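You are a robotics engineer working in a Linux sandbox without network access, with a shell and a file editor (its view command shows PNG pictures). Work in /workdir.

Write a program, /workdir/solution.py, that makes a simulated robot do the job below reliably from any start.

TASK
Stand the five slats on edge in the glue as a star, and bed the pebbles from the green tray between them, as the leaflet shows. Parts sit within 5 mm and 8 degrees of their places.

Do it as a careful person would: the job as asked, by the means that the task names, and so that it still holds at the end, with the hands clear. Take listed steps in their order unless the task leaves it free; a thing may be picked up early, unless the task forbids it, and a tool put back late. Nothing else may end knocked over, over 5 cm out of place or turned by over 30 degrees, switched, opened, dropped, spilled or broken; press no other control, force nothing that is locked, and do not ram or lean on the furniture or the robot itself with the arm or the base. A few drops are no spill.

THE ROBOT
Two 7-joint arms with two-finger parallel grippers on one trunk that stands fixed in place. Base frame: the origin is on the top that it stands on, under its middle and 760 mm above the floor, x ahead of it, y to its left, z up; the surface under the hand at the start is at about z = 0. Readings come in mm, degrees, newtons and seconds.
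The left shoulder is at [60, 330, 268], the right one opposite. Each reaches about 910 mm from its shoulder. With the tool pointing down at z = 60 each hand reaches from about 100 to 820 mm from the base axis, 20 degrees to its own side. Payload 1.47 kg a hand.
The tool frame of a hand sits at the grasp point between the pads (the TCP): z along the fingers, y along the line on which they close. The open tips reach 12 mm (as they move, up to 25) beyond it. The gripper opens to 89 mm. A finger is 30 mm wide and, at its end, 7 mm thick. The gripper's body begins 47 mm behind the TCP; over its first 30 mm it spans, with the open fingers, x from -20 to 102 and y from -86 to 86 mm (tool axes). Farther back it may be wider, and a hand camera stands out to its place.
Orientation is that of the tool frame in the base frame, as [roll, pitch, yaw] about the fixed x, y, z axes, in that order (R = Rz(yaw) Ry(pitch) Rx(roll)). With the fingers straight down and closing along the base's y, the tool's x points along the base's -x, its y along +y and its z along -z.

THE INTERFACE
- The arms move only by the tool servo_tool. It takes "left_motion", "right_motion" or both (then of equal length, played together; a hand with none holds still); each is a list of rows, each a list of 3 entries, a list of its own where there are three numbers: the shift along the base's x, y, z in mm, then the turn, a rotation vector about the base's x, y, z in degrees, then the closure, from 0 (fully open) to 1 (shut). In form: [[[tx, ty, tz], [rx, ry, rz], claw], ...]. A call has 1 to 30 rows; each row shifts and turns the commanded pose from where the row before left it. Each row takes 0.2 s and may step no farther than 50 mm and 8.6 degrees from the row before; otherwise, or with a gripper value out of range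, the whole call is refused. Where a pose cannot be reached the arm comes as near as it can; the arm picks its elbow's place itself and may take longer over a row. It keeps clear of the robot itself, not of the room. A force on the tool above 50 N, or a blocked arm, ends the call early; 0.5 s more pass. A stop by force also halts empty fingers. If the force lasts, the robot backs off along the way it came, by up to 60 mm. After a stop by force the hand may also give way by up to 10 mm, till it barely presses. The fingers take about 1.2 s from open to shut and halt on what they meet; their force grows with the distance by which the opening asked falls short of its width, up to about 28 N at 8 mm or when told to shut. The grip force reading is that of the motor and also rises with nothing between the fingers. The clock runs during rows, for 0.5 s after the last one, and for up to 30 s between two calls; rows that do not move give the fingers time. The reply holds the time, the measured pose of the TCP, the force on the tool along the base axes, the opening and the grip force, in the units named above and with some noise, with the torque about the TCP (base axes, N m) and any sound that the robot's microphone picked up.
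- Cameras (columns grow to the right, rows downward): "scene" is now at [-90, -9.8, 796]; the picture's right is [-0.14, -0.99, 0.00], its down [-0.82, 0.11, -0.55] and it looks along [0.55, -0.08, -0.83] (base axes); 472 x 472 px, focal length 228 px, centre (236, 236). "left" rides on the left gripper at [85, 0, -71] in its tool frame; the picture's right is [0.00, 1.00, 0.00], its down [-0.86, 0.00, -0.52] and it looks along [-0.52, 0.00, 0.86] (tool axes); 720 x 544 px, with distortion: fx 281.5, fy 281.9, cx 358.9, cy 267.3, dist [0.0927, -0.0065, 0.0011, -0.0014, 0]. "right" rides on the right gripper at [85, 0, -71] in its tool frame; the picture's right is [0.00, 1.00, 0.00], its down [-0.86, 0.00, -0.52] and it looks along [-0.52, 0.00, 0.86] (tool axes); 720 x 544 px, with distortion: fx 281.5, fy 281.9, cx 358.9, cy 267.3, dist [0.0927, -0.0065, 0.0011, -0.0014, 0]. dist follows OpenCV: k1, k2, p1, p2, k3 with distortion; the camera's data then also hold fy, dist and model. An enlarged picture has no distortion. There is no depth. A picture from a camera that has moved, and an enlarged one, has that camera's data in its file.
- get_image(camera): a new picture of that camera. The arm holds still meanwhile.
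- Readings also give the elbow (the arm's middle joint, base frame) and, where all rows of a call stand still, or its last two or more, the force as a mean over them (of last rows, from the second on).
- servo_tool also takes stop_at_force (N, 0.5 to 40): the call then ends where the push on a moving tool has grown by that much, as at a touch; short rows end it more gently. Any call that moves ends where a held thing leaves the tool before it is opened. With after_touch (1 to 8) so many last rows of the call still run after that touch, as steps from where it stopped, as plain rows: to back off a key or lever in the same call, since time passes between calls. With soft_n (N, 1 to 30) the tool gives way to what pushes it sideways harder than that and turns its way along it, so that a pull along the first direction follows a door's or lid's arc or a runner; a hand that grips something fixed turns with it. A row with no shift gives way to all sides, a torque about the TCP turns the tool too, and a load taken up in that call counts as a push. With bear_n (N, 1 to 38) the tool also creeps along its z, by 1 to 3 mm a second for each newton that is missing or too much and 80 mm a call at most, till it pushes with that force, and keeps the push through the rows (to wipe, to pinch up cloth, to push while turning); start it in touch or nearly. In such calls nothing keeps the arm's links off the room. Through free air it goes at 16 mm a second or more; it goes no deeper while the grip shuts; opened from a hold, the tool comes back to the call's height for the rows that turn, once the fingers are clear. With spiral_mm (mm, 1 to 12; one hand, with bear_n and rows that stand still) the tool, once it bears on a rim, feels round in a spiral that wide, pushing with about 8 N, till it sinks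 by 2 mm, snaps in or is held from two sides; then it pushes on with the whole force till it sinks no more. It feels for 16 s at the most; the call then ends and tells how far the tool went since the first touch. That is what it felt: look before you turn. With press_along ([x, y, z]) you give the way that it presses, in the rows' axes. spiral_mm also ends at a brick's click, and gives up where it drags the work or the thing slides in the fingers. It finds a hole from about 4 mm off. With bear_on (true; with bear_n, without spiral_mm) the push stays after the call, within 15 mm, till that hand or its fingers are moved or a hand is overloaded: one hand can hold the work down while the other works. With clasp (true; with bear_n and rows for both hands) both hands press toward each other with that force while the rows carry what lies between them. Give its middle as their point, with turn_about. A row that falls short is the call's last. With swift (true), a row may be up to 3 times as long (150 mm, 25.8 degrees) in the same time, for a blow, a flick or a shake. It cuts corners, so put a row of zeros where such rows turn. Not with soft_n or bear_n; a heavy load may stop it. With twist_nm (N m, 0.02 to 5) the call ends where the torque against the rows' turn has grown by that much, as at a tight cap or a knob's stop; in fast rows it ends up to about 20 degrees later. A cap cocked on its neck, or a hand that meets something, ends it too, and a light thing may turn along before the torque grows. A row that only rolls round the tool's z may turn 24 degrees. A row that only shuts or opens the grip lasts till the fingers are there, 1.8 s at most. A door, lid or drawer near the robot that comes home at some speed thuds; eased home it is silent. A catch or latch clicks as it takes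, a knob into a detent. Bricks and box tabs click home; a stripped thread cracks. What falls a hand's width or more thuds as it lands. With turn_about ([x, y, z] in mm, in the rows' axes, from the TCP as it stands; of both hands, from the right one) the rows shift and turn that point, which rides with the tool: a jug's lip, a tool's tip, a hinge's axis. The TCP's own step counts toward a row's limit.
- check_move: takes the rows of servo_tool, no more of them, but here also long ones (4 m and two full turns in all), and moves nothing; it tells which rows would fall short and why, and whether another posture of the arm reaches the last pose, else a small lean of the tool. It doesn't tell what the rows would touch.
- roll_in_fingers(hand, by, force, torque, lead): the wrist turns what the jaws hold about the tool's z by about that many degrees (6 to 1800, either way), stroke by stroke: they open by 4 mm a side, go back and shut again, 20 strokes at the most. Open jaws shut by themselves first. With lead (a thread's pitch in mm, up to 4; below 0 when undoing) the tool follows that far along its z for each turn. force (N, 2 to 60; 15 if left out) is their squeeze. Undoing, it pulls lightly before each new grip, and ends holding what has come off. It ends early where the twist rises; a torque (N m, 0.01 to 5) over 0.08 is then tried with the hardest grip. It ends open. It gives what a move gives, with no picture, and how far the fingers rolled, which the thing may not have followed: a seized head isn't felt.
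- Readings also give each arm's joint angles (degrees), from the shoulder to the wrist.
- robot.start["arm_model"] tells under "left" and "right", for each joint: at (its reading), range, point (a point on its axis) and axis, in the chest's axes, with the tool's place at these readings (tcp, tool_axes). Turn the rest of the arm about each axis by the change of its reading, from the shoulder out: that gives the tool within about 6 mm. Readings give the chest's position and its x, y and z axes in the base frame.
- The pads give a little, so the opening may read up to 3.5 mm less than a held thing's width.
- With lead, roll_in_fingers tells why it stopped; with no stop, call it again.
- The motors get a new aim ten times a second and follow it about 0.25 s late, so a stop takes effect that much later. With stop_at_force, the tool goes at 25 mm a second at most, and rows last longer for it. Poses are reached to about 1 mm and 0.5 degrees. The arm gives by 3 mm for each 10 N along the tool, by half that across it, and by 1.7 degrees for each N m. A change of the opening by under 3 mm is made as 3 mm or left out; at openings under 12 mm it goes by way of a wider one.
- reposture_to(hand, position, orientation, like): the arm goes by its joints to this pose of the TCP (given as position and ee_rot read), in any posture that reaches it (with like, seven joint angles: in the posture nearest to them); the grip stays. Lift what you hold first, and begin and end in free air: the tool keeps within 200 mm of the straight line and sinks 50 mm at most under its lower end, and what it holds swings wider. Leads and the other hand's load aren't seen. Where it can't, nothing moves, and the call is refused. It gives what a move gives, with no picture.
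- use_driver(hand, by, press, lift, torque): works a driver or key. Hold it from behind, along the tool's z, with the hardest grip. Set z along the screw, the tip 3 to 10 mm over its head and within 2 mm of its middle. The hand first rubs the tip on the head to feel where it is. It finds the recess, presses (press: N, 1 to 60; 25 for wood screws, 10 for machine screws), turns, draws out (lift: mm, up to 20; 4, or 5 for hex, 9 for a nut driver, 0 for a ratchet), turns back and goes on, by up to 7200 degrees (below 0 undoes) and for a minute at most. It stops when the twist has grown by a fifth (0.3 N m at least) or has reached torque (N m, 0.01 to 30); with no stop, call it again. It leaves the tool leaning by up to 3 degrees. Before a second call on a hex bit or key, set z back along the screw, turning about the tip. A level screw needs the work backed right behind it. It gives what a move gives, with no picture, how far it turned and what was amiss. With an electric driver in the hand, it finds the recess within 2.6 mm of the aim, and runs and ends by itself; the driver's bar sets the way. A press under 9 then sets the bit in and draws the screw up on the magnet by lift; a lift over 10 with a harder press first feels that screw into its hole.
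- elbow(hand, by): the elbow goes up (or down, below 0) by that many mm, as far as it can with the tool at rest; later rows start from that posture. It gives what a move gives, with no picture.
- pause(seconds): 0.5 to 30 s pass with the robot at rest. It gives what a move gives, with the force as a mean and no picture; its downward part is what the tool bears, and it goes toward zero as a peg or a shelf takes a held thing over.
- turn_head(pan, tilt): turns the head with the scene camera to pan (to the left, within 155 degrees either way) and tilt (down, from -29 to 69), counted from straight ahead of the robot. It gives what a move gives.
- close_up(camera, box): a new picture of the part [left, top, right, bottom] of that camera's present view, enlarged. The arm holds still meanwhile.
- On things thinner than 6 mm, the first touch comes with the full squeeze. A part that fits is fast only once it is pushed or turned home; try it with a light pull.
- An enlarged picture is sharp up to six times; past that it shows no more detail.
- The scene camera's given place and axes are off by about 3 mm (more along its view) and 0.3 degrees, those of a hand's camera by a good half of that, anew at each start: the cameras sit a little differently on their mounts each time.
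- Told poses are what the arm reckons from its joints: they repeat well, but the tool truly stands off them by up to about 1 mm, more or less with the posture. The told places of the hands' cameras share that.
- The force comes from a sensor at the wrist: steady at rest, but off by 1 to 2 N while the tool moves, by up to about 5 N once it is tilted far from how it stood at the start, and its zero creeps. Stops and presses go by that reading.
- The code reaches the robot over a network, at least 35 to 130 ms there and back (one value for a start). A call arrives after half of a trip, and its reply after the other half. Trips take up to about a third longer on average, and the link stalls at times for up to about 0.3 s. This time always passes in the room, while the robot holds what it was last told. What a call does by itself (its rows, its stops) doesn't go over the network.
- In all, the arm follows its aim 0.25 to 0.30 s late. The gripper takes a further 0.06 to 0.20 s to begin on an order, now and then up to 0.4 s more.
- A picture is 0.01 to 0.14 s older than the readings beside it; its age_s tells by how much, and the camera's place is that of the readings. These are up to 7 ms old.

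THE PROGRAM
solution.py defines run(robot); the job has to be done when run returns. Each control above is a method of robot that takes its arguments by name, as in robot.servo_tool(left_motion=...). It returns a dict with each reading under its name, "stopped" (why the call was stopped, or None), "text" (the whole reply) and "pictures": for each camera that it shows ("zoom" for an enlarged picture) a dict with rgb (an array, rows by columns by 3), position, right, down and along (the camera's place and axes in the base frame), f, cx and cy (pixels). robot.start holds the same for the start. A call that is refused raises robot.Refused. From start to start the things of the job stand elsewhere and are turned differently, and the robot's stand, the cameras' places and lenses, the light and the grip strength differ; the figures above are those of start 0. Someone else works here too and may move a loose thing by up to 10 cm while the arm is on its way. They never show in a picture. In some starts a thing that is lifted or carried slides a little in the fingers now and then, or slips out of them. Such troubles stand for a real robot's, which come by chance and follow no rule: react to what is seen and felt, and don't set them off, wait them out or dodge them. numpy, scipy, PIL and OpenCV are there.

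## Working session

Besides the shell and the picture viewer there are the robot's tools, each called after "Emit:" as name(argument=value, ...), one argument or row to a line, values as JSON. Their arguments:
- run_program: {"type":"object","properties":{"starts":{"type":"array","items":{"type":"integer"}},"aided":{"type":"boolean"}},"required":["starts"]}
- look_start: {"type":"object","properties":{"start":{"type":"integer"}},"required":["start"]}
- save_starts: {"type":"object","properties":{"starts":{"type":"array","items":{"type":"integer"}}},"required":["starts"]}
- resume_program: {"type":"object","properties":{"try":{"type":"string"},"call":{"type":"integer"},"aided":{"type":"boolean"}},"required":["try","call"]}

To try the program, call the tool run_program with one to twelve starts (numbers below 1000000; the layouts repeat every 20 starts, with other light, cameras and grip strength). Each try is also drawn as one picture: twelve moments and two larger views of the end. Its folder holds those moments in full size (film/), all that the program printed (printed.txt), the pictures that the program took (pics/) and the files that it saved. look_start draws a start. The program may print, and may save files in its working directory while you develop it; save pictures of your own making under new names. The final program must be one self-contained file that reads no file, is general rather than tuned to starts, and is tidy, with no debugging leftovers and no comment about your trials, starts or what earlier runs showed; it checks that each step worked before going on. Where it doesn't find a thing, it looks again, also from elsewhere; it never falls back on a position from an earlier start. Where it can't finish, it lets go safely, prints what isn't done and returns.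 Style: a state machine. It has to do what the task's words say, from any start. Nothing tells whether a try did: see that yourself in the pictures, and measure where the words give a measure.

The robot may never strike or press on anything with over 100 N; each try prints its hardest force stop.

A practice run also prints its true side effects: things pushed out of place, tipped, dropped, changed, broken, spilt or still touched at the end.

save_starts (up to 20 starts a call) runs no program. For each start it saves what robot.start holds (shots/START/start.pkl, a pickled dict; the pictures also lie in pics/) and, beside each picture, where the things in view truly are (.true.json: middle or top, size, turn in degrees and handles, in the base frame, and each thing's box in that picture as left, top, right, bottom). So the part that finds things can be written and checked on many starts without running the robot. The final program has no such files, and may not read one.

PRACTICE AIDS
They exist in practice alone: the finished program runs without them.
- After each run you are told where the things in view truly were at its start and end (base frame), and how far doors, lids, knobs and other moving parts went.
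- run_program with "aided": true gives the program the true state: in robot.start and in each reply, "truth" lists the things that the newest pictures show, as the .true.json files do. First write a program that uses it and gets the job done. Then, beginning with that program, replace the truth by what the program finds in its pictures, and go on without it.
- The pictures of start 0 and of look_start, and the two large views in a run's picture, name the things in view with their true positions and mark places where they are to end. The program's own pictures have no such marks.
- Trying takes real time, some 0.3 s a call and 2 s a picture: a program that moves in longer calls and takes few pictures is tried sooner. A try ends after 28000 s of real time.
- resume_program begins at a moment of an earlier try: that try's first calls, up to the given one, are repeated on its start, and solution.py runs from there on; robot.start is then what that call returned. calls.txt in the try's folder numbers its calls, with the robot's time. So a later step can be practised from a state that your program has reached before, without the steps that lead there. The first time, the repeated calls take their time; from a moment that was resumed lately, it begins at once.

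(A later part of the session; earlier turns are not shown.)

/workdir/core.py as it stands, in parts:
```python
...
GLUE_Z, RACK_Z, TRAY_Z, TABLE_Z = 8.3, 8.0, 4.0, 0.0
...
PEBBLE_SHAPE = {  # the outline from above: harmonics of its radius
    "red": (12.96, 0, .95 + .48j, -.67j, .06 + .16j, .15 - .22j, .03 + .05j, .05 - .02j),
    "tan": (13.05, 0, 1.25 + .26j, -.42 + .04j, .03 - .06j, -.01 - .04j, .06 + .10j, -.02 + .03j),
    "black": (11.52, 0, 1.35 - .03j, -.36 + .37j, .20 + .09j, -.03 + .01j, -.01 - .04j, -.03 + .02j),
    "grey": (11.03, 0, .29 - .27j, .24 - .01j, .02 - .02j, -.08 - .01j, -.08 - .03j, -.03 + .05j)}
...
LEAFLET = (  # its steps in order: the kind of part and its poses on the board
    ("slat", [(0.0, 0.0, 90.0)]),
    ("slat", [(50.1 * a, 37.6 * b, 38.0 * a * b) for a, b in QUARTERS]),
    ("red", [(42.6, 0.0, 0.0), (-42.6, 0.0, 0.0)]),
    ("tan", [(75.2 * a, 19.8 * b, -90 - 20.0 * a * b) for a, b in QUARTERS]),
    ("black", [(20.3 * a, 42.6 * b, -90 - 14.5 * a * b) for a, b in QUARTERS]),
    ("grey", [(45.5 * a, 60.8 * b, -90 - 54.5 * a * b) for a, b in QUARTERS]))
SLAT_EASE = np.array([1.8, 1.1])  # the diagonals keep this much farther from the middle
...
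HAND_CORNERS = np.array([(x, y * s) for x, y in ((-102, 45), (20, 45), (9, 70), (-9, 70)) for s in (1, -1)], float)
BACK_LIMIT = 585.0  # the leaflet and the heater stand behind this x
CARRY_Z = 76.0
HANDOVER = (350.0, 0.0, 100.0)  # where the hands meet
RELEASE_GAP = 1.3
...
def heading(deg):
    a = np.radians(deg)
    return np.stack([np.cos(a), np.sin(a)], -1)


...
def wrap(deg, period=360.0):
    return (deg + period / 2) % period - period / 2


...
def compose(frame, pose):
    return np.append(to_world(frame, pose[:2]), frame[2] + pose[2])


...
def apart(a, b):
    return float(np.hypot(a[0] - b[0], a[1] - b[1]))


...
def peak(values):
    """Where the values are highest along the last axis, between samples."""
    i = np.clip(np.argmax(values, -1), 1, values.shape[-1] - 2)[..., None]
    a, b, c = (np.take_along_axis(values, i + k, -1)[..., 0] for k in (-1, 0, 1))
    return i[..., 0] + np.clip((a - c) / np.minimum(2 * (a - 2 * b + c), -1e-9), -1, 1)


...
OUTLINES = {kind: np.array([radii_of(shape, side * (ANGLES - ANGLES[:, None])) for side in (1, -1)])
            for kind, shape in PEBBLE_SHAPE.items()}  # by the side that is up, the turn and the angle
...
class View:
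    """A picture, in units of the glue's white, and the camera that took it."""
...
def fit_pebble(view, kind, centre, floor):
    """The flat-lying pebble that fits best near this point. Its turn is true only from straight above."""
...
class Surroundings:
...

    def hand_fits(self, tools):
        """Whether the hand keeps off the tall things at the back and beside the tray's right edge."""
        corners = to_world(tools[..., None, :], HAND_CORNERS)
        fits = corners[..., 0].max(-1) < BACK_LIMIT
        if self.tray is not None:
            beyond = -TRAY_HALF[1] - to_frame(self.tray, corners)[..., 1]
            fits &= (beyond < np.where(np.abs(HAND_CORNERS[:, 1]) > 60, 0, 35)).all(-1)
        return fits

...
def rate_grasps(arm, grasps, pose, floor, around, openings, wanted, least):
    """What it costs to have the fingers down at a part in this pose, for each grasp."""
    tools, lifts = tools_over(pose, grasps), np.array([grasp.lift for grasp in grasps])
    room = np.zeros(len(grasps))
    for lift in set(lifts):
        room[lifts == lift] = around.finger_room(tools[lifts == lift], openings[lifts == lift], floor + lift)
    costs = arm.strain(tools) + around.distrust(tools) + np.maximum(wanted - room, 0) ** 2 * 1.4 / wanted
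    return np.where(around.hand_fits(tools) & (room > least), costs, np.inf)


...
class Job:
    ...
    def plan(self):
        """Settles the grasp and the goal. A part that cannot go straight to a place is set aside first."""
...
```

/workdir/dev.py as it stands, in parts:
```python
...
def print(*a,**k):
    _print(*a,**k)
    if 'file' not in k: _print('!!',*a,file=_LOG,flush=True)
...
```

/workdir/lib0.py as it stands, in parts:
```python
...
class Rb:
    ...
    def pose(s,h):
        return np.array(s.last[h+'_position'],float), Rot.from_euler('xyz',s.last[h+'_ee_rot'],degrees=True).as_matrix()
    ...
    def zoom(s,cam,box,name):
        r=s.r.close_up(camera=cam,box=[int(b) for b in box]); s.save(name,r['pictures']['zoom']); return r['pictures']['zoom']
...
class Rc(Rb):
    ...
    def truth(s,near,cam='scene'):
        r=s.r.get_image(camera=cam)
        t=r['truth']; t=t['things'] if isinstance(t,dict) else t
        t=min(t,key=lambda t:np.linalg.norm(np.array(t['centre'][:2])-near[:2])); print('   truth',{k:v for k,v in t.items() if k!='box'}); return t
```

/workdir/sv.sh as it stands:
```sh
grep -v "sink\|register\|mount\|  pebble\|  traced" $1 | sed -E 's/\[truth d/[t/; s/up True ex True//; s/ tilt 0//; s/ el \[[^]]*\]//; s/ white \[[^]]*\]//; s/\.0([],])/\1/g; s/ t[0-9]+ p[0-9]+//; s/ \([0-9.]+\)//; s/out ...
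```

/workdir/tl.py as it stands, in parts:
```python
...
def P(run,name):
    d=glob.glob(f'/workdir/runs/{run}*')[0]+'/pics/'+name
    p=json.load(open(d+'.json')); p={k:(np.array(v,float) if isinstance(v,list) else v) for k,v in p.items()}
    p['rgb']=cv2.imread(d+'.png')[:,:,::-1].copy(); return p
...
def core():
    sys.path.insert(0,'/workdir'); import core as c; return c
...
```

```bash
cd /workdir && ls runs | tail -n +41 | tr '\n' ' '; echo; for r in runs/020_* ; do echo $r; sh sv.sh $r/log.txt | grep -E "plan slat|  slat" | cut -c1-150; done 2>/dev/null | head -90
```

```text
019_start3 020_start12 020_start14 020_start15 020_start16 020_start17 020_start18 020_start20 020_start21 021_start0 022_start24 022_start29 022_start31 022_start33 022_start36 022_start39 023_start24 023_start29 023_start36 023_start42 023_start45 023_start47 024_start24 024_start45 024_start50 024_start53 024_start57 024_start62 025_start57 026_start62 027_start53 028_start64 029_start64 030_start64 031_start64 032_start64 033_start64 034_start64 035_start64 036_start64 037_start24 037_start45 037_start50 037_start53 037_start57 037_start62 038_start57 039_start57 040_start100 040_start101 040_start102 040_start103 040_start104 040_start105 040_start106 040_start107 040_start108 040_start109 
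runs/020_start12
27 plan slat grasp [0, 0, 0] w 8.0 10.0 6.0 cost 0.0 to [0, 0, 90] shift [0, 0] room 50.0
       slat [0, 0, 90] err [0.9, 0.6, 0.2] 1.1  
49 plan slat grasp [0, 0, 0] w 8.0 10.0 6.0 cost 0.2 to [50.1, 37.6, 38] shift [2.4, 1.1] room 28.0
       slat [50.1, 37.6, 38] err [2.5, 1.4, -0.2] 2.9  
71 plan slat grasp [0, 0, 0] w 8.0 10.0 6.0 cost 0.0 to [-50.1, 37.6, -38] shift [-1.8, 1.1] room 28.8
       slat [-50.1, 37.6, -38] err [-2.2, 2, 0.1] 3.0  
93 plan slat grasp [0, 0, 0] w 8.0 10.0 6.0 cost 0.2 to [50.1, -37.6, -38] shift [2.4, -1.1] room 27.8
       slat [50.1, -37.6, -38] err [2, -0.3, 0.4] 2.0  
116 plan slat grasp [0, 0, 0] w 8.0 10.0 6.0 cost 0.0 to [-50.1, -37.6, 38] shift [-1.8, -1.1] room 29.0
       slat [-50.1, -37.6, 38] err [-1, -0.2, 0.4] 1.1  
       slat [0, 0, 90] err [1, 0.7, 0.4] 1.2  
       slat [50.1, 37.6, 38] err [2.5, 1.2, -0.3] 2.7  
       slat [-50.1, 37.6, -38] err [-2.2, 2.2, -0] 3.1  
       slat [50.1, -37.6, -38] err [1.9, -0.2, 0.3] 1.9  
       slat [-50.1, -37.6, 38] err [-0.6, -0.1, 0.3] 0.6  
runs/020_start14
32 plan slat grasp [0, 0, 0] w 8.0 10.0 6.0 cost 0.0 to [0, 0, 90] shift [0, 0] room 50.0
       slat [0, 0, 90] err [0.2, 1.1, -0.1] 1.2  
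55 plan slat grasp [0, 0, 0] w 8.0 10.0 6.0 cost 0.1 to [50.1, 37.6, 38] shift [2.4, 1.1] room 28.4
       slat [50.1, 37.6, 38] err [2.2, 0.9, 0.2] 2.4  
79 plan slat grasp [0, 0, 180] w 8.0 10.0 6.0 cost 0.0 to [-50.1, 37.6, -38] shift [-1.8, 1.1] room 28.4
       slat [-50.1, 37.6, -38] err [-1.6, 1.8, 0.1] 2.4  
102 plan slat grasp [0, 0, 180] w 8.0 10.0 6.0 cost 0.1 to [50.1, -37.6, -38] shift [1.8, -1.1] room 28.0
       slat [50.1, -37.6, -38] err [2, 0.2, 0.4] 2.0  
125 plan slat grasp [0, 0, 0] w 8.0 10.0 6.0 cost 0.0 to [-50.1, -37.6, 38] shift [-1.8, -1.1] room 28.3
       slat [-50.1, -37.6, 38] err [-1.9, -0.7, 0.1] 2.0  
       slat [0, 0, 90] err [0.1, 1.3, -0.2] 1.3  
       slat [50.1, 37.6, 38] err [2.3, 0.9, 0.2] 2.4  
       slat [-50.1, 37.6, -38] err [-1.5, 2, 0] 2.5  
       slat [50.1, -37.6, -38] err [1.9, 0.5, 0.4] 2.0  
       slat [-50.1, -37.6, 38] err [-1.4, -0.2, 0.2] 1.4  
runs/020_start15
27 plan slat grasp [0, 0, 0] w 8.0 10.0 6.0 cost 0.0 to [0, 0, 90] shift [0, 0] room 50.0
       slat [0, 0, 90] err [0.2, 1, -0.2] 1.0  
50 plan slat grasp [0, 0, 0] w 8.0 10.0 6.0 cost 0.1 to [50.1, 37.6, 38] shift [1.8, 1.1] room 27.8
       slat [50.1, 37.6, 38] err [2.5, 1.4, 0] 2.8  
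74 plan slat grasp [0, 0, 180] w 8.0 10.0 6.0 cost 0.0 to [-50.1, 37.6, -38] shift [-1.8, 1.1] room 28.5
       slat [-50.1, 37.6, -38] err [-1.4, 1.7, 0.1] 2.1  
97 plan slat grasp [0, 0, 180] w 8.0 10.0 6.0 cost 0.1 to [50.1, -37.6, -38] shift [1.8, -1.1] room 28.0
       slat [50.1, -37.6, -38] err [1.3, -0.2, -0.2] 1.4  
120 plan slat grasp [0, 0, 0] w 8.0 10.0 6.0 cost 0.0 to [-50.1, -37.6, 38] shift [-1.8, -1.1] room 28.2
       slat [-50.1, -37.6, 38] err [-3, -1.1, -0.1] 3.1  
       slat [0, 0, 90] err [0.3, 1, -0.2] 1.1  
       slat [50.1, 37.6, 38] err [2.3, 1.2, -0] 2.6  
       slat [-50.1, 37.6, -38] err [-1.3, 1.7, 0.1] 2.1  
       slat [50.1, -37.6, -38] err [1.6, -0.1, -0.2] 1.6  
       slat [-50.1, -37.6, 38] err [-2.7, -1, -0.1] 2.9  
runs/020_start16
33 plan slat grasp [0, 0, 0] w 8.0 10.0 6.0 cost 0.0 to [0, 0, 90] shift [0, 0] room 50.0
       slat [0, 0, 90] err [-0.1, -0.3, 0.4] 0.3  
55 plan slat grasp [0, 0, 0] w 8.0 10.0 6.0 cost 0.0 to [50.1, 37.6, 38] shift [1.8, 1.1] room 28.5
       slat [50.1, 37.6, 38] err [1.6, 1.5, 0.1] 2.2  
77 plan slat grasp [0, 0, 0] w 8.0 10.0 6.0 cost 0.0 to [-50.1, 37.6, -38] shift [-1.8, 1.1] room 27.8
       slat [-50.1, 37.6, -38] err [-2.3, 1.4, 0.1] 2.7  
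99 plan slat grasp [0, 0, 0] w 8.0 10.0 6.0 cost 0.0 to [50.1, -37.6, -38] shift [1.8, -1.1] room 28.0
       slat [50.1, -37.6, -38] err [0.7, -1.3, 0.3] 1.5  
122 plan slat grasp [0, 0, 0] w 8.0 10.0 6.0 cost 0.0 to [-50.1, -37.6, 38] shift [-1.8, -1.1] room 28.3
       slat [-50.1, -37.6, 38] err [-2.3, -0.7, 0] 2.4  
       slat [0, 0, 90] err [-0.9, 0, 0.2] 0.9  
       slat [50.1, 37.6, 38] err [1.5, 1.5, -0.1] 2.1  
       slat [-50.1, 37.6, -38] err [-2.3, 1.5, -0] 2.7  
       slat [50.1, -37.6, -38] err [0.9, -1.8, 0.2] 2.0  
       slat [-50.1, -37.6, 38] err [-2.7, -0.5, -0.1] 2.8  
runs/020_start17
28 plan slat grasp [0, 0, 0] w 8.0 10.0 6.0 cost 0.0 to [0, 0, 90] shift [0, 0] room 50.0
       slat [0, 0, 90] err [0.2, 2.2, 0] 2.2  
51 plan slat grasp [0, 0, 0] w 8.0 10.0 6.0 cost 0.1 to [50.1, 37.6, 38] shift [2.4, 1.1] room 28.5
       slat [50.1, 37.6, 38] err [3, 1.6, 0.1] 3.4  
76 plan slat grasp [0, 0, 180] w 8.0 10.0 6.0 cost 0.0 to [-50.1, 37.6, -38] shift [-1.8, 1.1] room 28.3
       slat [-50.1, 37.6, -38] err [-2.3, 1.6, 0.1] 2.7  
100 plan slat grasp [0, 0, 180] w 8.0 10.0 6.0 cost 0.1 to [50.1, -37.6, -38] shift [1.8, -1.1] room 28.0
       slat [50.1, -37.6, -38] err [1.6, -0.5, -0.1] 1.7  
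123 plan slat grasp [0, 0, 0] w 8.0 10.0 6.0 cost 0.0 to [-50.1, -37.6, 38] shift [-1.8, -1.1] room 28.3
       slat [-50.1, -37.6, 38] err [-1.7, -0.6, -0] 1.8  
       slat [0, 0, 90] err [0.4, 2.5, 0.1] 2.6  
       slat [50.1, 37.6, 38] err [3, 1.7, 0.2] 3.4  
       slat [-50.1, 37.6, -38] err [-2.1, 2, 0.2] 2.9  
       slat [50.1, -37.6, -38] err [1.7, 0, -0.1] 1.7  
       slat [-50.1, -37.6, 38] err [-1.7, -0.5, 0.1] 1.8  
runs/020_start18
29 plan slat grasp [0, 0, 0] w 8.0 10.0 6.0 cost 0.0 to [0, 0, 90] shift [0, 0] room 50.0
       slat [0, 0, 90] err [-0.7, -0.1, 0.5] 0.7  
51 plan slat grasp [0, 0, 0] w 8.0 10.0 6.0 cost 0.0 to [50.1, 37.6, 38] shift [1.8, 1.1] room 29.1
       slat [50.1, 37.6, 38] err [1.7, 0.3, 0.3] 1.8  
73 plan slat grasp [0, 0, 0] w 8.0 10.0 6.0 cost 0.1 to [-50.1, 37.6, -38] shift [-2.4, 1.1] room 27.8
       slat [-50.1, 37.6, -38] err [-2.7, 1.5, 0.2] 3.1  
95 plan slat grasp [0, 0, 0] w 8.0 10.0 6.0 cost 0.0 to [50.1, -37.6, -38] shift [1.8, -1.1] room 28.4
       slat [50.1, -37.6, -38] err [2, -1.4, 0.3] 2.5  
118 plan slat grasp [0, 0, 0] w 8.0 10.0 6.0 cost 0.1 to [-50.1, -37.6, 38] shift [-2.4, -1.1] room 28.5
```

```bash
cd /workdir && cat > chk3.py <<'E'
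"""The turn that the program measures in its last close looks, against the truth."""
import sys,glob,numpy as np
from tl import *
c=core()
L=[(k,np.array(q)) for k,ps in c.LEAFLET for q in ps]
E={k:[] for k in c.PEBBLE_SHAPE}
for line in open(sys.argv[1]):
    s,*it=line.split()
    T=[np.array(x.split(','),float) for x in it if x[0]!='s']
    b=np.r_[np.mean([np.array(x[1:].split(','),float)[:2] for x in it if x[0]=='s'],0),1.5]
    run=glob.glob(f'runs/{sys.argv[2]}_start{s}')[0].split('/')[-1]
    names=sorted((x.split('/')[-1][:-4] for x in glob.glob('runs/'+run+'/pics/*zoom.png')),key=lambda n:int(n.split('_')[0]))
    ov=[n for n in names if abs(json.load(open(f'runs/{run}/pics/{n}.json'))['position'][2]-310)<12]
    white=np.percentile(P(run,ov[0])['rgb'].reshape(-1,3),65,axis=0)
    out=[]
    for t in T:
        k,l=min(L[5:],key=lambda l:c.apart(c.compose(b,l[1]),t))
        got=[]
        for n in names:
            j=json.load(open(f'runs/{run}/pics/{n}.json'))
            if abs(j['position'][2]-205)<10 and c.apart(j['position'],t)<9:
                p=P(run,n); v=c.View(p,p['position'],white)
                r=c.fit_pebble(v,k,p['position'][:2],8.3)
                got.append((int(n.split('_')[0]),round(float(c.wrap(r.pose[2]-t[2])),1),bool(r.exact)))
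        if got: E[k].append(got[-1][1])
        if k=='grey': out.append(('true off %.1f'%c.wrap(t[2]-b[2]-l[2]),got))
    print(s,out)
for k in E: print(k,np.round([np.mean(E[k]),np.std(E[k]),np.min(E[k]),np.max(E[k])],1),len(E[k]))
E
python chk3.py tmp/truth040.txt 040
```

```text
100 [('true off 1.0', [(701, -13.0, False), (753, -4.7, True)]), ('true off 3.0', [(648, 2.4, True), (755, 2.5, True)]), ('true off 0.0', [(727, -130.5, True), (757, -130.7, True)])]
101 [('true off -1.0', [(663, -1.3, True), (718, -1.3, True)]), ('true off 1.0', [(610, -0.9, True), (720, -0.8, True)]), ('true off 1.0', [(689, -1.1, True), (713, -1.2, True)])]
102 [('true off 1.0', [(631, -1.3, True), (702, -1.0, True)]), ('true off 7.0', [(658, -1.5, True), (714, -1.5, True)])]
103 [('true off -1.0', [(664, -1.6, True), (719, -2.3, True)]), ('true off 2.0', [(611, -118.9, True), (721, -118.7, False)]), ('true off 0.0', [(690, -131.4, True), (715, -131.1, True)])]
104 [('true off 1.0', [(666, -0.5, True), (721, -0.5, True)]), ('true off 2.0', [(613, -0.6, True), (723, -0.7, True)]), ('true off 1.0', [(692, -1.0, True), (719, -1.1, True)])]
105 [('true off 0.0', [(701, -1.9, True), (757, -1.9, True)]), ('true off 2.0', [(648, -1.5, True), (755, -1.5, True)])]
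106 [('true off 1.0', [(755, -0.8, True), (833, -0.8, True)]), ('true off 6.0', [(729, -0.8, True), (835, -0.9, True)])]
107 [('true off -1.0', [(625, -10.6, False), (682, -15.1, False)]), ('true off 2.0', [(572, -130.3, True), (680, 2.7, True)]), ('true off 0.0', [(651, -129.8, True), (684, -129.7, True)])]
108 [('true off 0.0', [(646, -4.3, True), (704, -4.2, True)]), ('true off 2.0', [(591, -0.7, True), (702, 0.8, True)]), ('true off 1.0', [(671, -1.3, True), (700, -1.3, True)])]
109 [('true off 0.0', [(619, -1.5, True), (701, -1.5, True)]), ('true off 0.0', [(647, -0.6, True), (699, -0.6, True)]), ('true off 2.0', [(591, -1.4, True), (703, -1.3, True)])]
red [ 0.2  0.4 -0.6  0.9] 14
tan [ 0.2  0.9 -1.2  2.8] 33
black [-0.   1.  -3.8  1.1] 31
grey [ -20.3   44.9 -131.1    2.7] 27
```

```bash
cd /workdir && python - <<'E'
import re,glob,numpy as np,collections
D=collections.defaultdict(list)
for f in glob.glob('runs/0[23][2347]_*/log.txt')+glob.glob('runs/01[78]*/log.txt'):
    for l in open(f):
        m=re.match(r'\s+pebble (\w+) \(\[(.*?)\], True, True, ([\d.]+)\) \[truth d \[(.*?)\] z ([\d.]+) dyaw (-?\d+) tilt 0',l)
        if m:
            d=np.array(eval(m[4]))
            if np.hypot(*d)<3: D[m[1],'glue' if float(m[5])>14.5 else 'tray'].append((*d,float(m[6])))
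for k in sorted(D):
    a=np.array(D[k]); ok=np.abs(a[:,2])<15
    print(k,len(a),'wild',(~ok).sum(),'mean',a[ok].mean(0).round(2),'sd',a[ok].std(0).round(2),'pct',np.percentile(a[ok,2],[0,2,98,100]))
E
```

```text
('black', 'glue') 151 wild 0 mean [ 0.47  0.24 -0.48] sd [0.5  0.54 0.5 ] pct [-1. -1.  0.  0.]
('black', 'tray') 168 wild 0 mean [-0.13  0.27 -0.33] sd [0.43 0.46 0.51] pct [-2. -1.  0.  1.]
('grey', 'glue') 97 wild 0 mean [ 0.05 -0.29  1.31] sd [0.56 0.51 0.69] pct [0. 0. 3. 3.]
('grey', 'tray') 59 wild 0 mean [ 0.29 -0.2   1.07] sd [0.48 0.43 0.71] pct [0.   0.   2.84 5.  ]
('red', 'glue') 81 wild 0 mean [ 0.35 -0.72  0.05] sd [0.39 0.5  0.27] pct [-1.  0.  1.  1.]
('red', 'tray') 80 wild 0 mean [ 0.28 -0.69  0.21] sd [0.47 0.54 0.41] pct [ 0. -0.  1.  1.]
('tan', 'glue') 162 wild 0 mean [ 0.38  0.44 -0.06] sd [0.48 0.52 0.4 ] pct [-1. -1.  1.  1.]
('tan', 'tray') 133 wild 0 mean [-0.39  0.09 -0.11] sd [0.44 0.51 0.45] pct [-1. -1.  1.  1.]
```

```bash
cd /workdir && python - <<'E'
import re,glob,numpy as np,collections
D=collections.defaultdict(list)
for f in glob.glob('runs/0[23][02347]_*/log.txt'):
    L=open(f).read().split('\n'); shift=None
    for i,l in enumerate(L):
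        m=re.search(r'plan \(.*?\) (\w+) grasp \[(.*?)\] w .* cost ([\d.]+) to \[(.*?)\] shift \[(.*?)\] room (-?[\d.]+)',l)
        if m: shift=(m[1],eval(m[2]),m[4],np.array(eval(m[5])),float(m[6]))
        m=re.match(r'\s+(\w+) \[(.*?)\] err \[(.*?)\]',l)
        if m and shift and m[2]==shift[2]:
            e=np.array(eval(m[3]))
            if np.hypot(*e[:2])<7 and abs(e[2])<30: D[m[1]].append((*(e[:2]-shift[3]),e[2],np.hypot(*shift[3]),np.hypot(*e[:2])))
            shift=None
for k in D:
    a=np.array(D[k]); print(k,len(a),'mean',a.mean(0).round(2),'sd',a.std(0).round(2),'|yaw| pct',np.percentile(abs(a[:,2]),[50,80,90,95,99]).round(1),'mm pct',np.percentile(a[:,4],[50,80,90,95,99]).round(1))
E
```

```text
slat 180 mean [-0.01  0.36  0.07  1.85  2.21] sd [0.68 0.67 0.27 0.97 1.02] |yaw| pct [0.2 0.3 0.5 0.5 0.7] mm pct [2.3 3.1 3.5 3.7 4.5]
red 65 mean [0.14 0.19 0.5  0.94 1.2 ] sd [0.56 0.48 1.53 0.49 0.7 ] |yaw| pct [0.4 0.9 1.4 3.  6.7] mm pct [1.  1.7 2.1 2.3 3. ]
tan 123 mean [-0.05  0.19  0.45  0.8   1.23] sd [0.66 0.55 2.06 0.82 0.77] |yaw| pct [0.5 1.2 2.3 4.1 9.6] mm pct [1.1 1.8 2.4 2.8 3.3]
black 118 mean [ 0.07 -0.19  0.4   1.58  1.82] sd [0.76 0.73 2.92 0.73 0.88] |yaw| pct [ 0.5  1.3  2.8  4.2 10.6] mm pct [1.8 2.6 3.  3.3 4. ]
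grey 110 mean [ 0.11 -0.07 -0.34  0.52  1.12] sd [0.58 0.72 2.18 0.55 0.66] |yaw| pct [0.7 1.3 2.5 5.5 9.3] mm pct [1.  1.6 2.1 2.4 2.6]
```

```bash
cd /workdir && cat an10.py; python an10.py | tail -32
```

```text
from an7 import *
out=pickle.load(open('tmp/outl.pkl','rb'))
YAW={'red':lambda sx,sy:0,'tan':lambda sx,sy:-90-sx*sy*20,'black':lambda sx,sy:-90-sx*sy*14.5,'grey':lambda sx,sy:-90-sx*sy*54.5}
K=np.arange(10); SHAPE={}
for kind in YAW:
    F=[];O=[]
    for s,k,kd,t,c,r in out:
        if kd!=kind or s==19: continue
        f=np.fft.rfft(r)[:10]/N*2*np.exp(1j*K*np.radians(t['yaw'])); f[0]/=2; F.append(f)
        m=np.mean([c2-t2['centre'][:2] for s2,_,_,t2,c2,_ in out if s2==s],0)
        O.append(turned(c-t['centre'][:2]-m,-t['yaw']))
    f=np.mean(F,0); print(kind,len(F),'sd',np.std(F,0).round(3),'truth offset',np.mean(O,0).round(2))
    off=[];cs=[]
    for pl in geo.PL[kind]:
        P=geo.near(*pl); c=np.array(P[:2])
        for _ in range(3):
            q=np.fft.rfft(geo.radial(P[3],c,N))/N*2; c=c+[q[1].real,-q[1].imag]
        y=YAW[kind](np.sign(pl[0]),np.sign(pl[1])); off.append(turned(c-pl,-y)); cs.append(c)
    print('   plan centres',np.round(cs,2).tolist(),'offsets',np.round(off,2).tolist()); o=np.mean(off,0)
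    SHAPE[kind]=f; print('   ',np.round(f.real,2).tolist(),np.round(-f.imag,2).tolist(),'off',o.round(2))
    r=np.real(np.exp(1j*np.radians(TH)[:,None]*K)@f)
    # rms against itself turned and mirrored
    def rms(a,b):
        d=np.fft.rfft(a-b); d[:2]=0; return np.sqrt(np.mean(np.fft.irfft(d)**2))
    e=np.array([rms(r,np.roll(r,i)) for i in range(N)]); m=np.array([rms(r[::-1],np.roll(r,i)) for i in range(N)])
    print('    8deg %.3f  other minimum %.3f at %d  mirrored %.3f'%(e[4],e[20:-20].min(),2*(20+e[20:-20].argmin()),m.min()))
for P in geo.plan:
    if len(P[3])>0 and np.ptp(P[3],axis=0).max()>60: print(np.round(P[:3],2))
red 10 sd [0.065 0.008 0.023 0.016 0.011 0.01  0.006 0.006 0.005 0.   ] truth offset [-0.5   0.76]
   plan centres [[42.51, -0.5], [-42.65, -0.51]] offsets [[-0.09, -0.5], [-0.05, -0.51]]
    [12.96, -0.01, 0.95, 0.0, 0.06, 0.15, 0.03, 0.05, 0.01, 0.0] [-0.0, 0.01, -0.48, 0.67, -0.16, 0.22, -0.05, 0.02, 0.01, -0.0] off [-0.07 -0.51]
    8deg 0.325  other minimum 1.008 at 162  mirrored 0.504
tan 20 sd [0.064 0.015 0.019 0.016 0.012 0.01  0.006 0.008 0.007 0.   ] truth offset [ 0.33 -0.27]
   plan centres [[75.29, 19.06], [75.57, -20.24], [-74.94, 19.26], [-75.22, -20.53]] offsets [[0.67, 0.34], [0.54, 0.2], [0.6, 0.06], [0.69, 0.23]]
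    [13.05, -0.01, 1.25, -0.42, 0.03, -0.01, 0.06, -0.02, 0.02, 0.0] [-0.0, 0.01, -0.26, -0.04, 0.06, 0.04, -0.1, -0.03, -0.05, -0.0] off [0.62 0.21]
    8deg 0.295  other minimum 0.596 at 180  mirrored 0.257
black 20 sd [0.066 0.026 0.039 0.014 0.015 0.014 0.011 0.011 0.006 0.   ] truth offset [ 0.21 -0.14]
   plan centres [[19.84, 42.46], [19.98, -42.89], [-20.62, 42.17], [-20.72, -42.55]] offsets [[0.24, -0.41], [0.2, -0.39], [0.34, -0.42], [0.06, -0.42]]
    [11.52, -0.01, 1.35, -0.36, 0.2, -0.03, -0.01, -0.03, -0.0, -0.0] [-0.0, 0.0, 0.03, -0.37, -0.09, -0.01, 0.04, -0.02, -0.01, -0.0] off [ 0.21 -0.41]
    8deg 0.320  other minimum 0.734 at 180  mirrored 0.488
grey 5 sd [0.051 0.004 0.009 0.006 0.007 0.004 0.004 0.004 0.004 0.   ] truth offset [-0.13  0.05]
   plan centres [[45.46, 60.8], [45.11, -60.95], [-46.0, 60.66], [-45.67, -60.85]] offsets [[0.03, -0.03], [-0.23, -0.35], [-0.33, -0.4], [0.17, -0.06]]
    [11.03, -0.0, 0.29, 0.24, 0.02, -0.08, -0.08, -0.03, -0.02, -0.0] [-0.0, 0.0, 0.27, 0.01, 0.02, 0.01, 0.03, -0.05, 0.01, -0.0] off [-0.09 -0.21]
    8deg 0.130  other minimum 0.369 at 180  mirrored 0.156
[-50.1  -37.7   37.98]
[-50.24  37.59 -38.01]
[ 25.24 -18.94 -47.1 ]
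[49.83 37.44 37.98]
```

```bash
cd /workdir && cat > an12.py <<'E'
from tl import *
from scipy import ndimage as ni
c=core()
r=np.load('tmp/plan.npy'); S=6;W,H=170,210
g=ni.gaussian_filter(r.mean(2),1.0)
rad=np.arange(7,19,.02)
def trace(cen,mode):
    for _ in range(4):
        P_=cen+c.heading(c.ANGLES)[:,None]*rad[:,None]
        v=ni.map_coordinates(g,[H*S/2-P_[...,0]*S,W*S/2-P_[...,1]*S],order=3)
        model=c.OUTLINES[kind][0,int(round(q[2]/2))%180]
        win=np.abs(rad-model[:,None]-0.3)<1.3
        d=ni.gaussian_filter1d(v,6,axis=1,order=1) if mode=='outer' else -ni.gaussian_filter1d(v,6,axis=1)+300
        e=rad[0]+.02*c.peak(np.where(win,d,-1))
        f=np.fft.rfft(e)/90; cen=cen+[f[1].real,-f[1].imag]
    return e,f
for kind,poses in c.LEAFLET[2:]:
  for mode in ('outer','line'):
    if mode=='line' and kind=='black': continue
    out=[]
    for q in poses:
        e,f=trace(np.array(q[:2]),mode)
        h=np.array(c.PEBBLE_SHAPE[kind]); K=np.arange(8); dy=np.arange(-15,15.01,.1)
        res=[]
        for lo in (2,3):
            err=[np.sum(np.abs(f[lo:8]-(h*np.exp(-1j*K*np.radians(q[2]+d)))[lo:])**2) for d in dy]
            res.append((round(dy[np.argmin(err)],1),round(min(err)**.5,2)))
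        out.append(res)
    print(kind,mode,'all',[float(o[0][0]) for o in out],'k>=3',[float(o[1][0]) for o in out],'res',[float(o[1][1]) for o in out])
E
python an12.py
```

```text
red outer all [-2.8, -2.7] k>=3 [-2.2, -2.2] res [0.06, 0.06]
red line all [-2.3, -2.3] k>=3 [-2.1, -2.1] res [0.06, 0.05]
tan outer all [1.4, 1.3, 1.2, 1.3] k>=3 [-0.5, -2.6, -2.6, -1.0] res [0.05, 0.11, 0.11, 0.05]
tan line all [0.7, 0.7, 0.6, 0.5] k>=3 [-0.4, -2.3, -2.3, -0.9] res [0.05, 0.11, 0.1, 0.05]
black outer all [3.9, 1.4, 1.9, 3.9] k>=3 [1.8, -2.2, -1.7, 1.3] res [0.27, 0.29, 0.27, 0.31]
grey outer all [-1.8, -2.4, -2.0, -2.2] k>=3 [-1.2, 1.6, 2.1, -1.2] res [0.06, 0.07, 0.07, 0.06]
grey line all [-2.4, -1.2, -0.9, -2.8] k>=3 [-1.0, 1.4, 1.7, -1.4] res [0.05, 0.07, 0.07, 0.05]
```

```bash
cd /workdir && grep -c "finger met" runs/037_*/log.txt; f=$(grep -l "finger met something beside the grey" runs/037_*/log.txt | head -1); echo $f; grep -B7 "finger met something beside the grey" $f | grep -E "find|plan|sink|pick" | cut -c1-210 | head -40; grep -A12 "finger met something beside the grey" $f | tail -12 | cut -c1-200
```

```text
runs/037_start24/log.txt:0
runs/037_start45/log.txt:0
runs/037_start50/log.txt:1
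runs/037_start53/log.txt:5
runs/037_start57/log.txt:0
runs/037_start62/log.txt:0
runs/037_start53/log.txt
676 t1320 p161 find (2.3) grey [542.9, -78.2, -118.1] 0.0 True of 4 [truth d [0.1, -0.8] z 8.0 dyaw 1 tilt 0]
676 t1320 p161 plan (1.3) grey grasp [0.1, 0.1, 110.0] w 23.0 4.5 4.0 cost 2.5 to ASIDE shift [433.5, -361.5, -163.1] room 41.6
      sink to 43.8 False z 43.9 off [-0.1, 0.1, 0.0] F [0.2, 0.2, 0.1] op 30.4
      sink to 29.8 True z 43.3 off [0.4, -0.3, 0.0] F [0.4, 0.3, -0.2] op 30.4
681 t1333 p162 pick (0.2) [543.3, -78.7, 43.3, 351.9, 0.3, -0.1] op 30.4 j [14.0, 30.0, 14.0, 110.0, -10.0, 42.0, -137.0] el [241.0, -271.0, 497.0] [542.9, -78.2, -118.1]
694 t1359 p166 find (2.1) grey [543.0, -78.4, -118.2] 0.0 True of 4 [truth d [0.0, -0.6] z 8.0 dyaw 1 tilt 0]
694 t1359 p166 plan (1.1) grey grasp [0.1, -0.0, 90.0] w 22.6 4.5 4.0 cost 2.6 to ASIDE shift [434.2, -361.5, -118.2] room 41.3
      sink to 43.8 True z 50.8 off [-0.1, -0.2, 0.1] F [-0.2, 0.2, 0.0] op 30.0
698 t1370 p167 pick (0.2) [542.8, -78.7, 50.8, 331.9, -0.2, -0.2] op 30.0 j [18.0, 28.0, 10.0, 110.0, -7.0, 42.0, -119.0] el [232.0, -264.0, 502.0] [543.0, -78.4, -118.2]
711 t1394 p171 find (2.0) grey [542.7, -78.2, -118.3] 0.0 True of 4 [truth d [0.3, -0.8] z 8.0 dyaw 1 tilt 0]
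711 t1394 p171 plan (1.3) grey grasp [-2.3, 6.6, 110.0] w 23.0 4.5 4.0 cost 2.7 to ASIDE shift [434.2, -361.5, -163.3] room 36.0
      sink to 43.8 True z 53.2 off [0.7, 0.6, 0.1] F [0.7, 0.4, -0.2] op 31.2
715 t1406 p172 pick (0.1) [550.3, -78.8, 53.2, 351.8, 0.0, 0.0] op 31.2 j [14.0, 29.0, 14.0, 109.0, -10.0, 43.0, -138.0] el [239.0, -272.0, 498.0] [542.7, -78.2, -118.3]
727 t1431 p176 find (2.2) grey [542.7, -78.1, -118.0] 0.0 True of 4 [truth d [0.3, -0.9] z 8.0 dyaw 1 tilt 0]
727 t1431 p176 plan (1.4) grey grasp [0.1, 0.1, 125.0] w 22.9 4.5 4.0 cost 2.7 to ASIDE shift [433.5, -362.3, -163.0] room 40.8
      sink to 43.8 False z 43.7 off [0.3, -0.3, -0.0] F [0.3, 0.2, 0.4] op 30.8
      sink to 29.8 True z 36.7 off [-0.3, -0.9, -0.0] F [0.4, 0.3, 0.2] op 30.8
732 t1444 p177 pick (0.2) [542.4, -79.1, 36.7, 367.0, -0.2, 0.2] op 30.8 j [5.0, 32.0, 24.0, 111.0, -19.0, 41.0, -147.0] el [253.0, -292.0, 492.0] [542.7, -78.1, -118.0]
744 t1472 p181 find (1.8) grey [542.9, -78.2, -118.0] 0.0 True of 4 [truth d [0.1, -0.8] z 8.0 dyaw 1 tilt 0]
744 t1472 p181 plan (1.3) grey grasp [-0.5, -7.0, 445.0] w 22.4 4.5 4.0 cost 2.8 to ASIDE shift [434.2, -362.3, -118.0] room 38.4
      sink to 43.8 False z 43.7 off [0.1, -0.6, 0.2] F [0.5, 0.2, 0.1] op 30.8
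      sink to 29.8 True z 37.6 off [-0.5, 0.4, -0.3] F [-0.1, 0.2, 0.2] op 30.8
749 t1484 p182 pick (0.2) [536.4, -74.1, 37.6, 326.7, 0.3, -0.2] op 30.8 j [9.0, 31.0, 21.0, 111.0, -16.0, 41.0, -108.0] el [247.0, -282.0, 494.0] [542.9, -78.2, -118.0]
752 t1487 p182 recover (0.0) [536.6, -74.3, 76.2, 326.7, 0.3, -0.2] op 34.8 j [7.0, 27.0, 23.0, 110.0, -14.0, 46.0, -109.0] el [230.0, -287.0, 508.0] 
754 t1493 p183 review (4.4) board [359.18, -44.23, 1.41] white [245.0, 232.0, 227.0] n 18
      pebble grey ([543.0, -78.4, -118.0], True, True, 0.8) [truth d [-0.0, -0.6] z 8.0 dyaw 1 tilt 0]
762 t1509 p186 find (1.9) grey [543.0, -78.4, -118.0] 0.0 True of 4 [truth d [-0.0, -0.6] z 8.0 dyaw 1 tilt 0]
762 t1509 p186 plan (1.3) grey grasp [2.5, -6.5, 470.0] w 23.0 4.5 4.0 cost 2.8 to ASIDE shift [433.5, -362.3, -163.0] room 38.5
      pebble grey ([544.5, -78.2, -117.3], True, False, 0.3) [truth d [-1.5, -0.8] z 8.0 dyaw 0 tilt 0]
      sink to 43.8 False z 43.5 off [0.1, -0.4, 0.1] F [0.6, 0.4, -0.1] op 31.6
      sink to 29.8 False z 29.7 off [-0.4, -0.5, -0.0] F [0.6, 0.1, 0.0] op 31.6
770 t1526 p187 pick (0.1) [535.9, -77.7, 76.2, 352.0, -0.1, -0.0] op 22.0 j [14.0, 25.0, 15.0, 112.0, -9.0, 45.0, -138.0] el [221.0, -276.0, 512.0] [543.0, -78.4, -118.0]
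772 t1530 p187 carry (0.0) [428.9, -356.9, 75.7, 306.9, 0.1, -0.1] op 22.0 j [-5.0, -3.0, 1.0, 149.0, 0.0, 34.0, -131.0] el [98.0, -333.0, 563.0] 
      sink to 36.8 False z 37.0 off [0.1, 0.9, -0.1] F [0.4, 0.4, 0.4] op 22.0
      sink to 30.8 True z 35.0 off [-0.3, -0.4, -0.1] F [0.5, 0.3, 0.4] op 22.0
```

```bash
cd /workdir && python - <<'E'
s=open('core.py').read()
def rep(a,b):
    global s
    assert s.count(a)==1,a
    s=s.replace(a,b)
rep("""[(42.6, 0.0, 0.0), (-42.6, 0.0, 0.0)]""","""[(42.6, -0.3, -1.0), (-42.6, -0.3, -1.0)]""")
rep("""-90 - 54.5 * a * b""","""-91 - 55.0 * a * b""")
rep("""BACK_LIMIT = 585.0  # the leaflet and the heater stand behind this x
""","""BACK_LIMIT = 585.0  # the leaflet and the heater stand behind this x
LEAFLET_LEAN = 20.0  # how much nearer the leaflet is for a hand down at the table
""")
rep("""    def hand_fits(self, tools):""","""    def hand_fits(self, tools, floor):""")
rep("""corners[..., 0].max(-1) < BACK_LIMIT
""","""corners[..., 0].max(-1) < BACK_LIMIT - LEAFLET_LEAN * (floor == TABLE_Z)
""")
rep("""around.hand_fits(tools) &""","""around.hand_fits(tools, floor) &""")
open('core.py','w').write(s)
E
grep -n "hand_fits" core.py dev.py; cat mk.py; python mk.py; tail -3 solution.py
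```

```text
core.py:668:    def hand_fits(self, tools, floor):
core.py:731:    return np.where(around.hand_fits(tools, floor) & (room > least), costs, np.inf)
import sys,re,glob,pickle
# usage: python mk.py [resume=RUN:side] [drops={..}] [stop=N]
a=dict(x.split('=',1) for x in sys.argv[1:]); R=None
if 'resume' in a:
    run,side=a['resume'].split(':'); d=glob.glob(f'/workdir/runs/{run}*')[0]; log=open(d+'/log.txt').read()
    vs=pickle.load(open(d+'/views.pkl','rb'))
    R=dict(side=side,board=[float(x) for x in vs[-1]['ctx']['board']],arms={})
    for s in('left','right'):
        w=[v['white'] for v in vs if v['side']==s and v['state']!='prepare']
        R['arms'][s]=(eval(re.search(r'mount %s (\[.*?\])'%s,log).group(1)),[float(x) for x in (w[-1] if w else [v['white'] for v in vs if v['side']==s][-1])])
open('/workdir/solution.py','w').write(open('/workdir/core.py').read()+f"\nRESUME={R!r}\nDROPS={a.get('drops','{}')}\nSTOP_AT={a.get('stop',0)}\n"+open('/workdir/dev.py').read())
        j.review=review
    try: j.run()
    finally: _pickle.dump(_VS,open('views.pkl','wb'))
```

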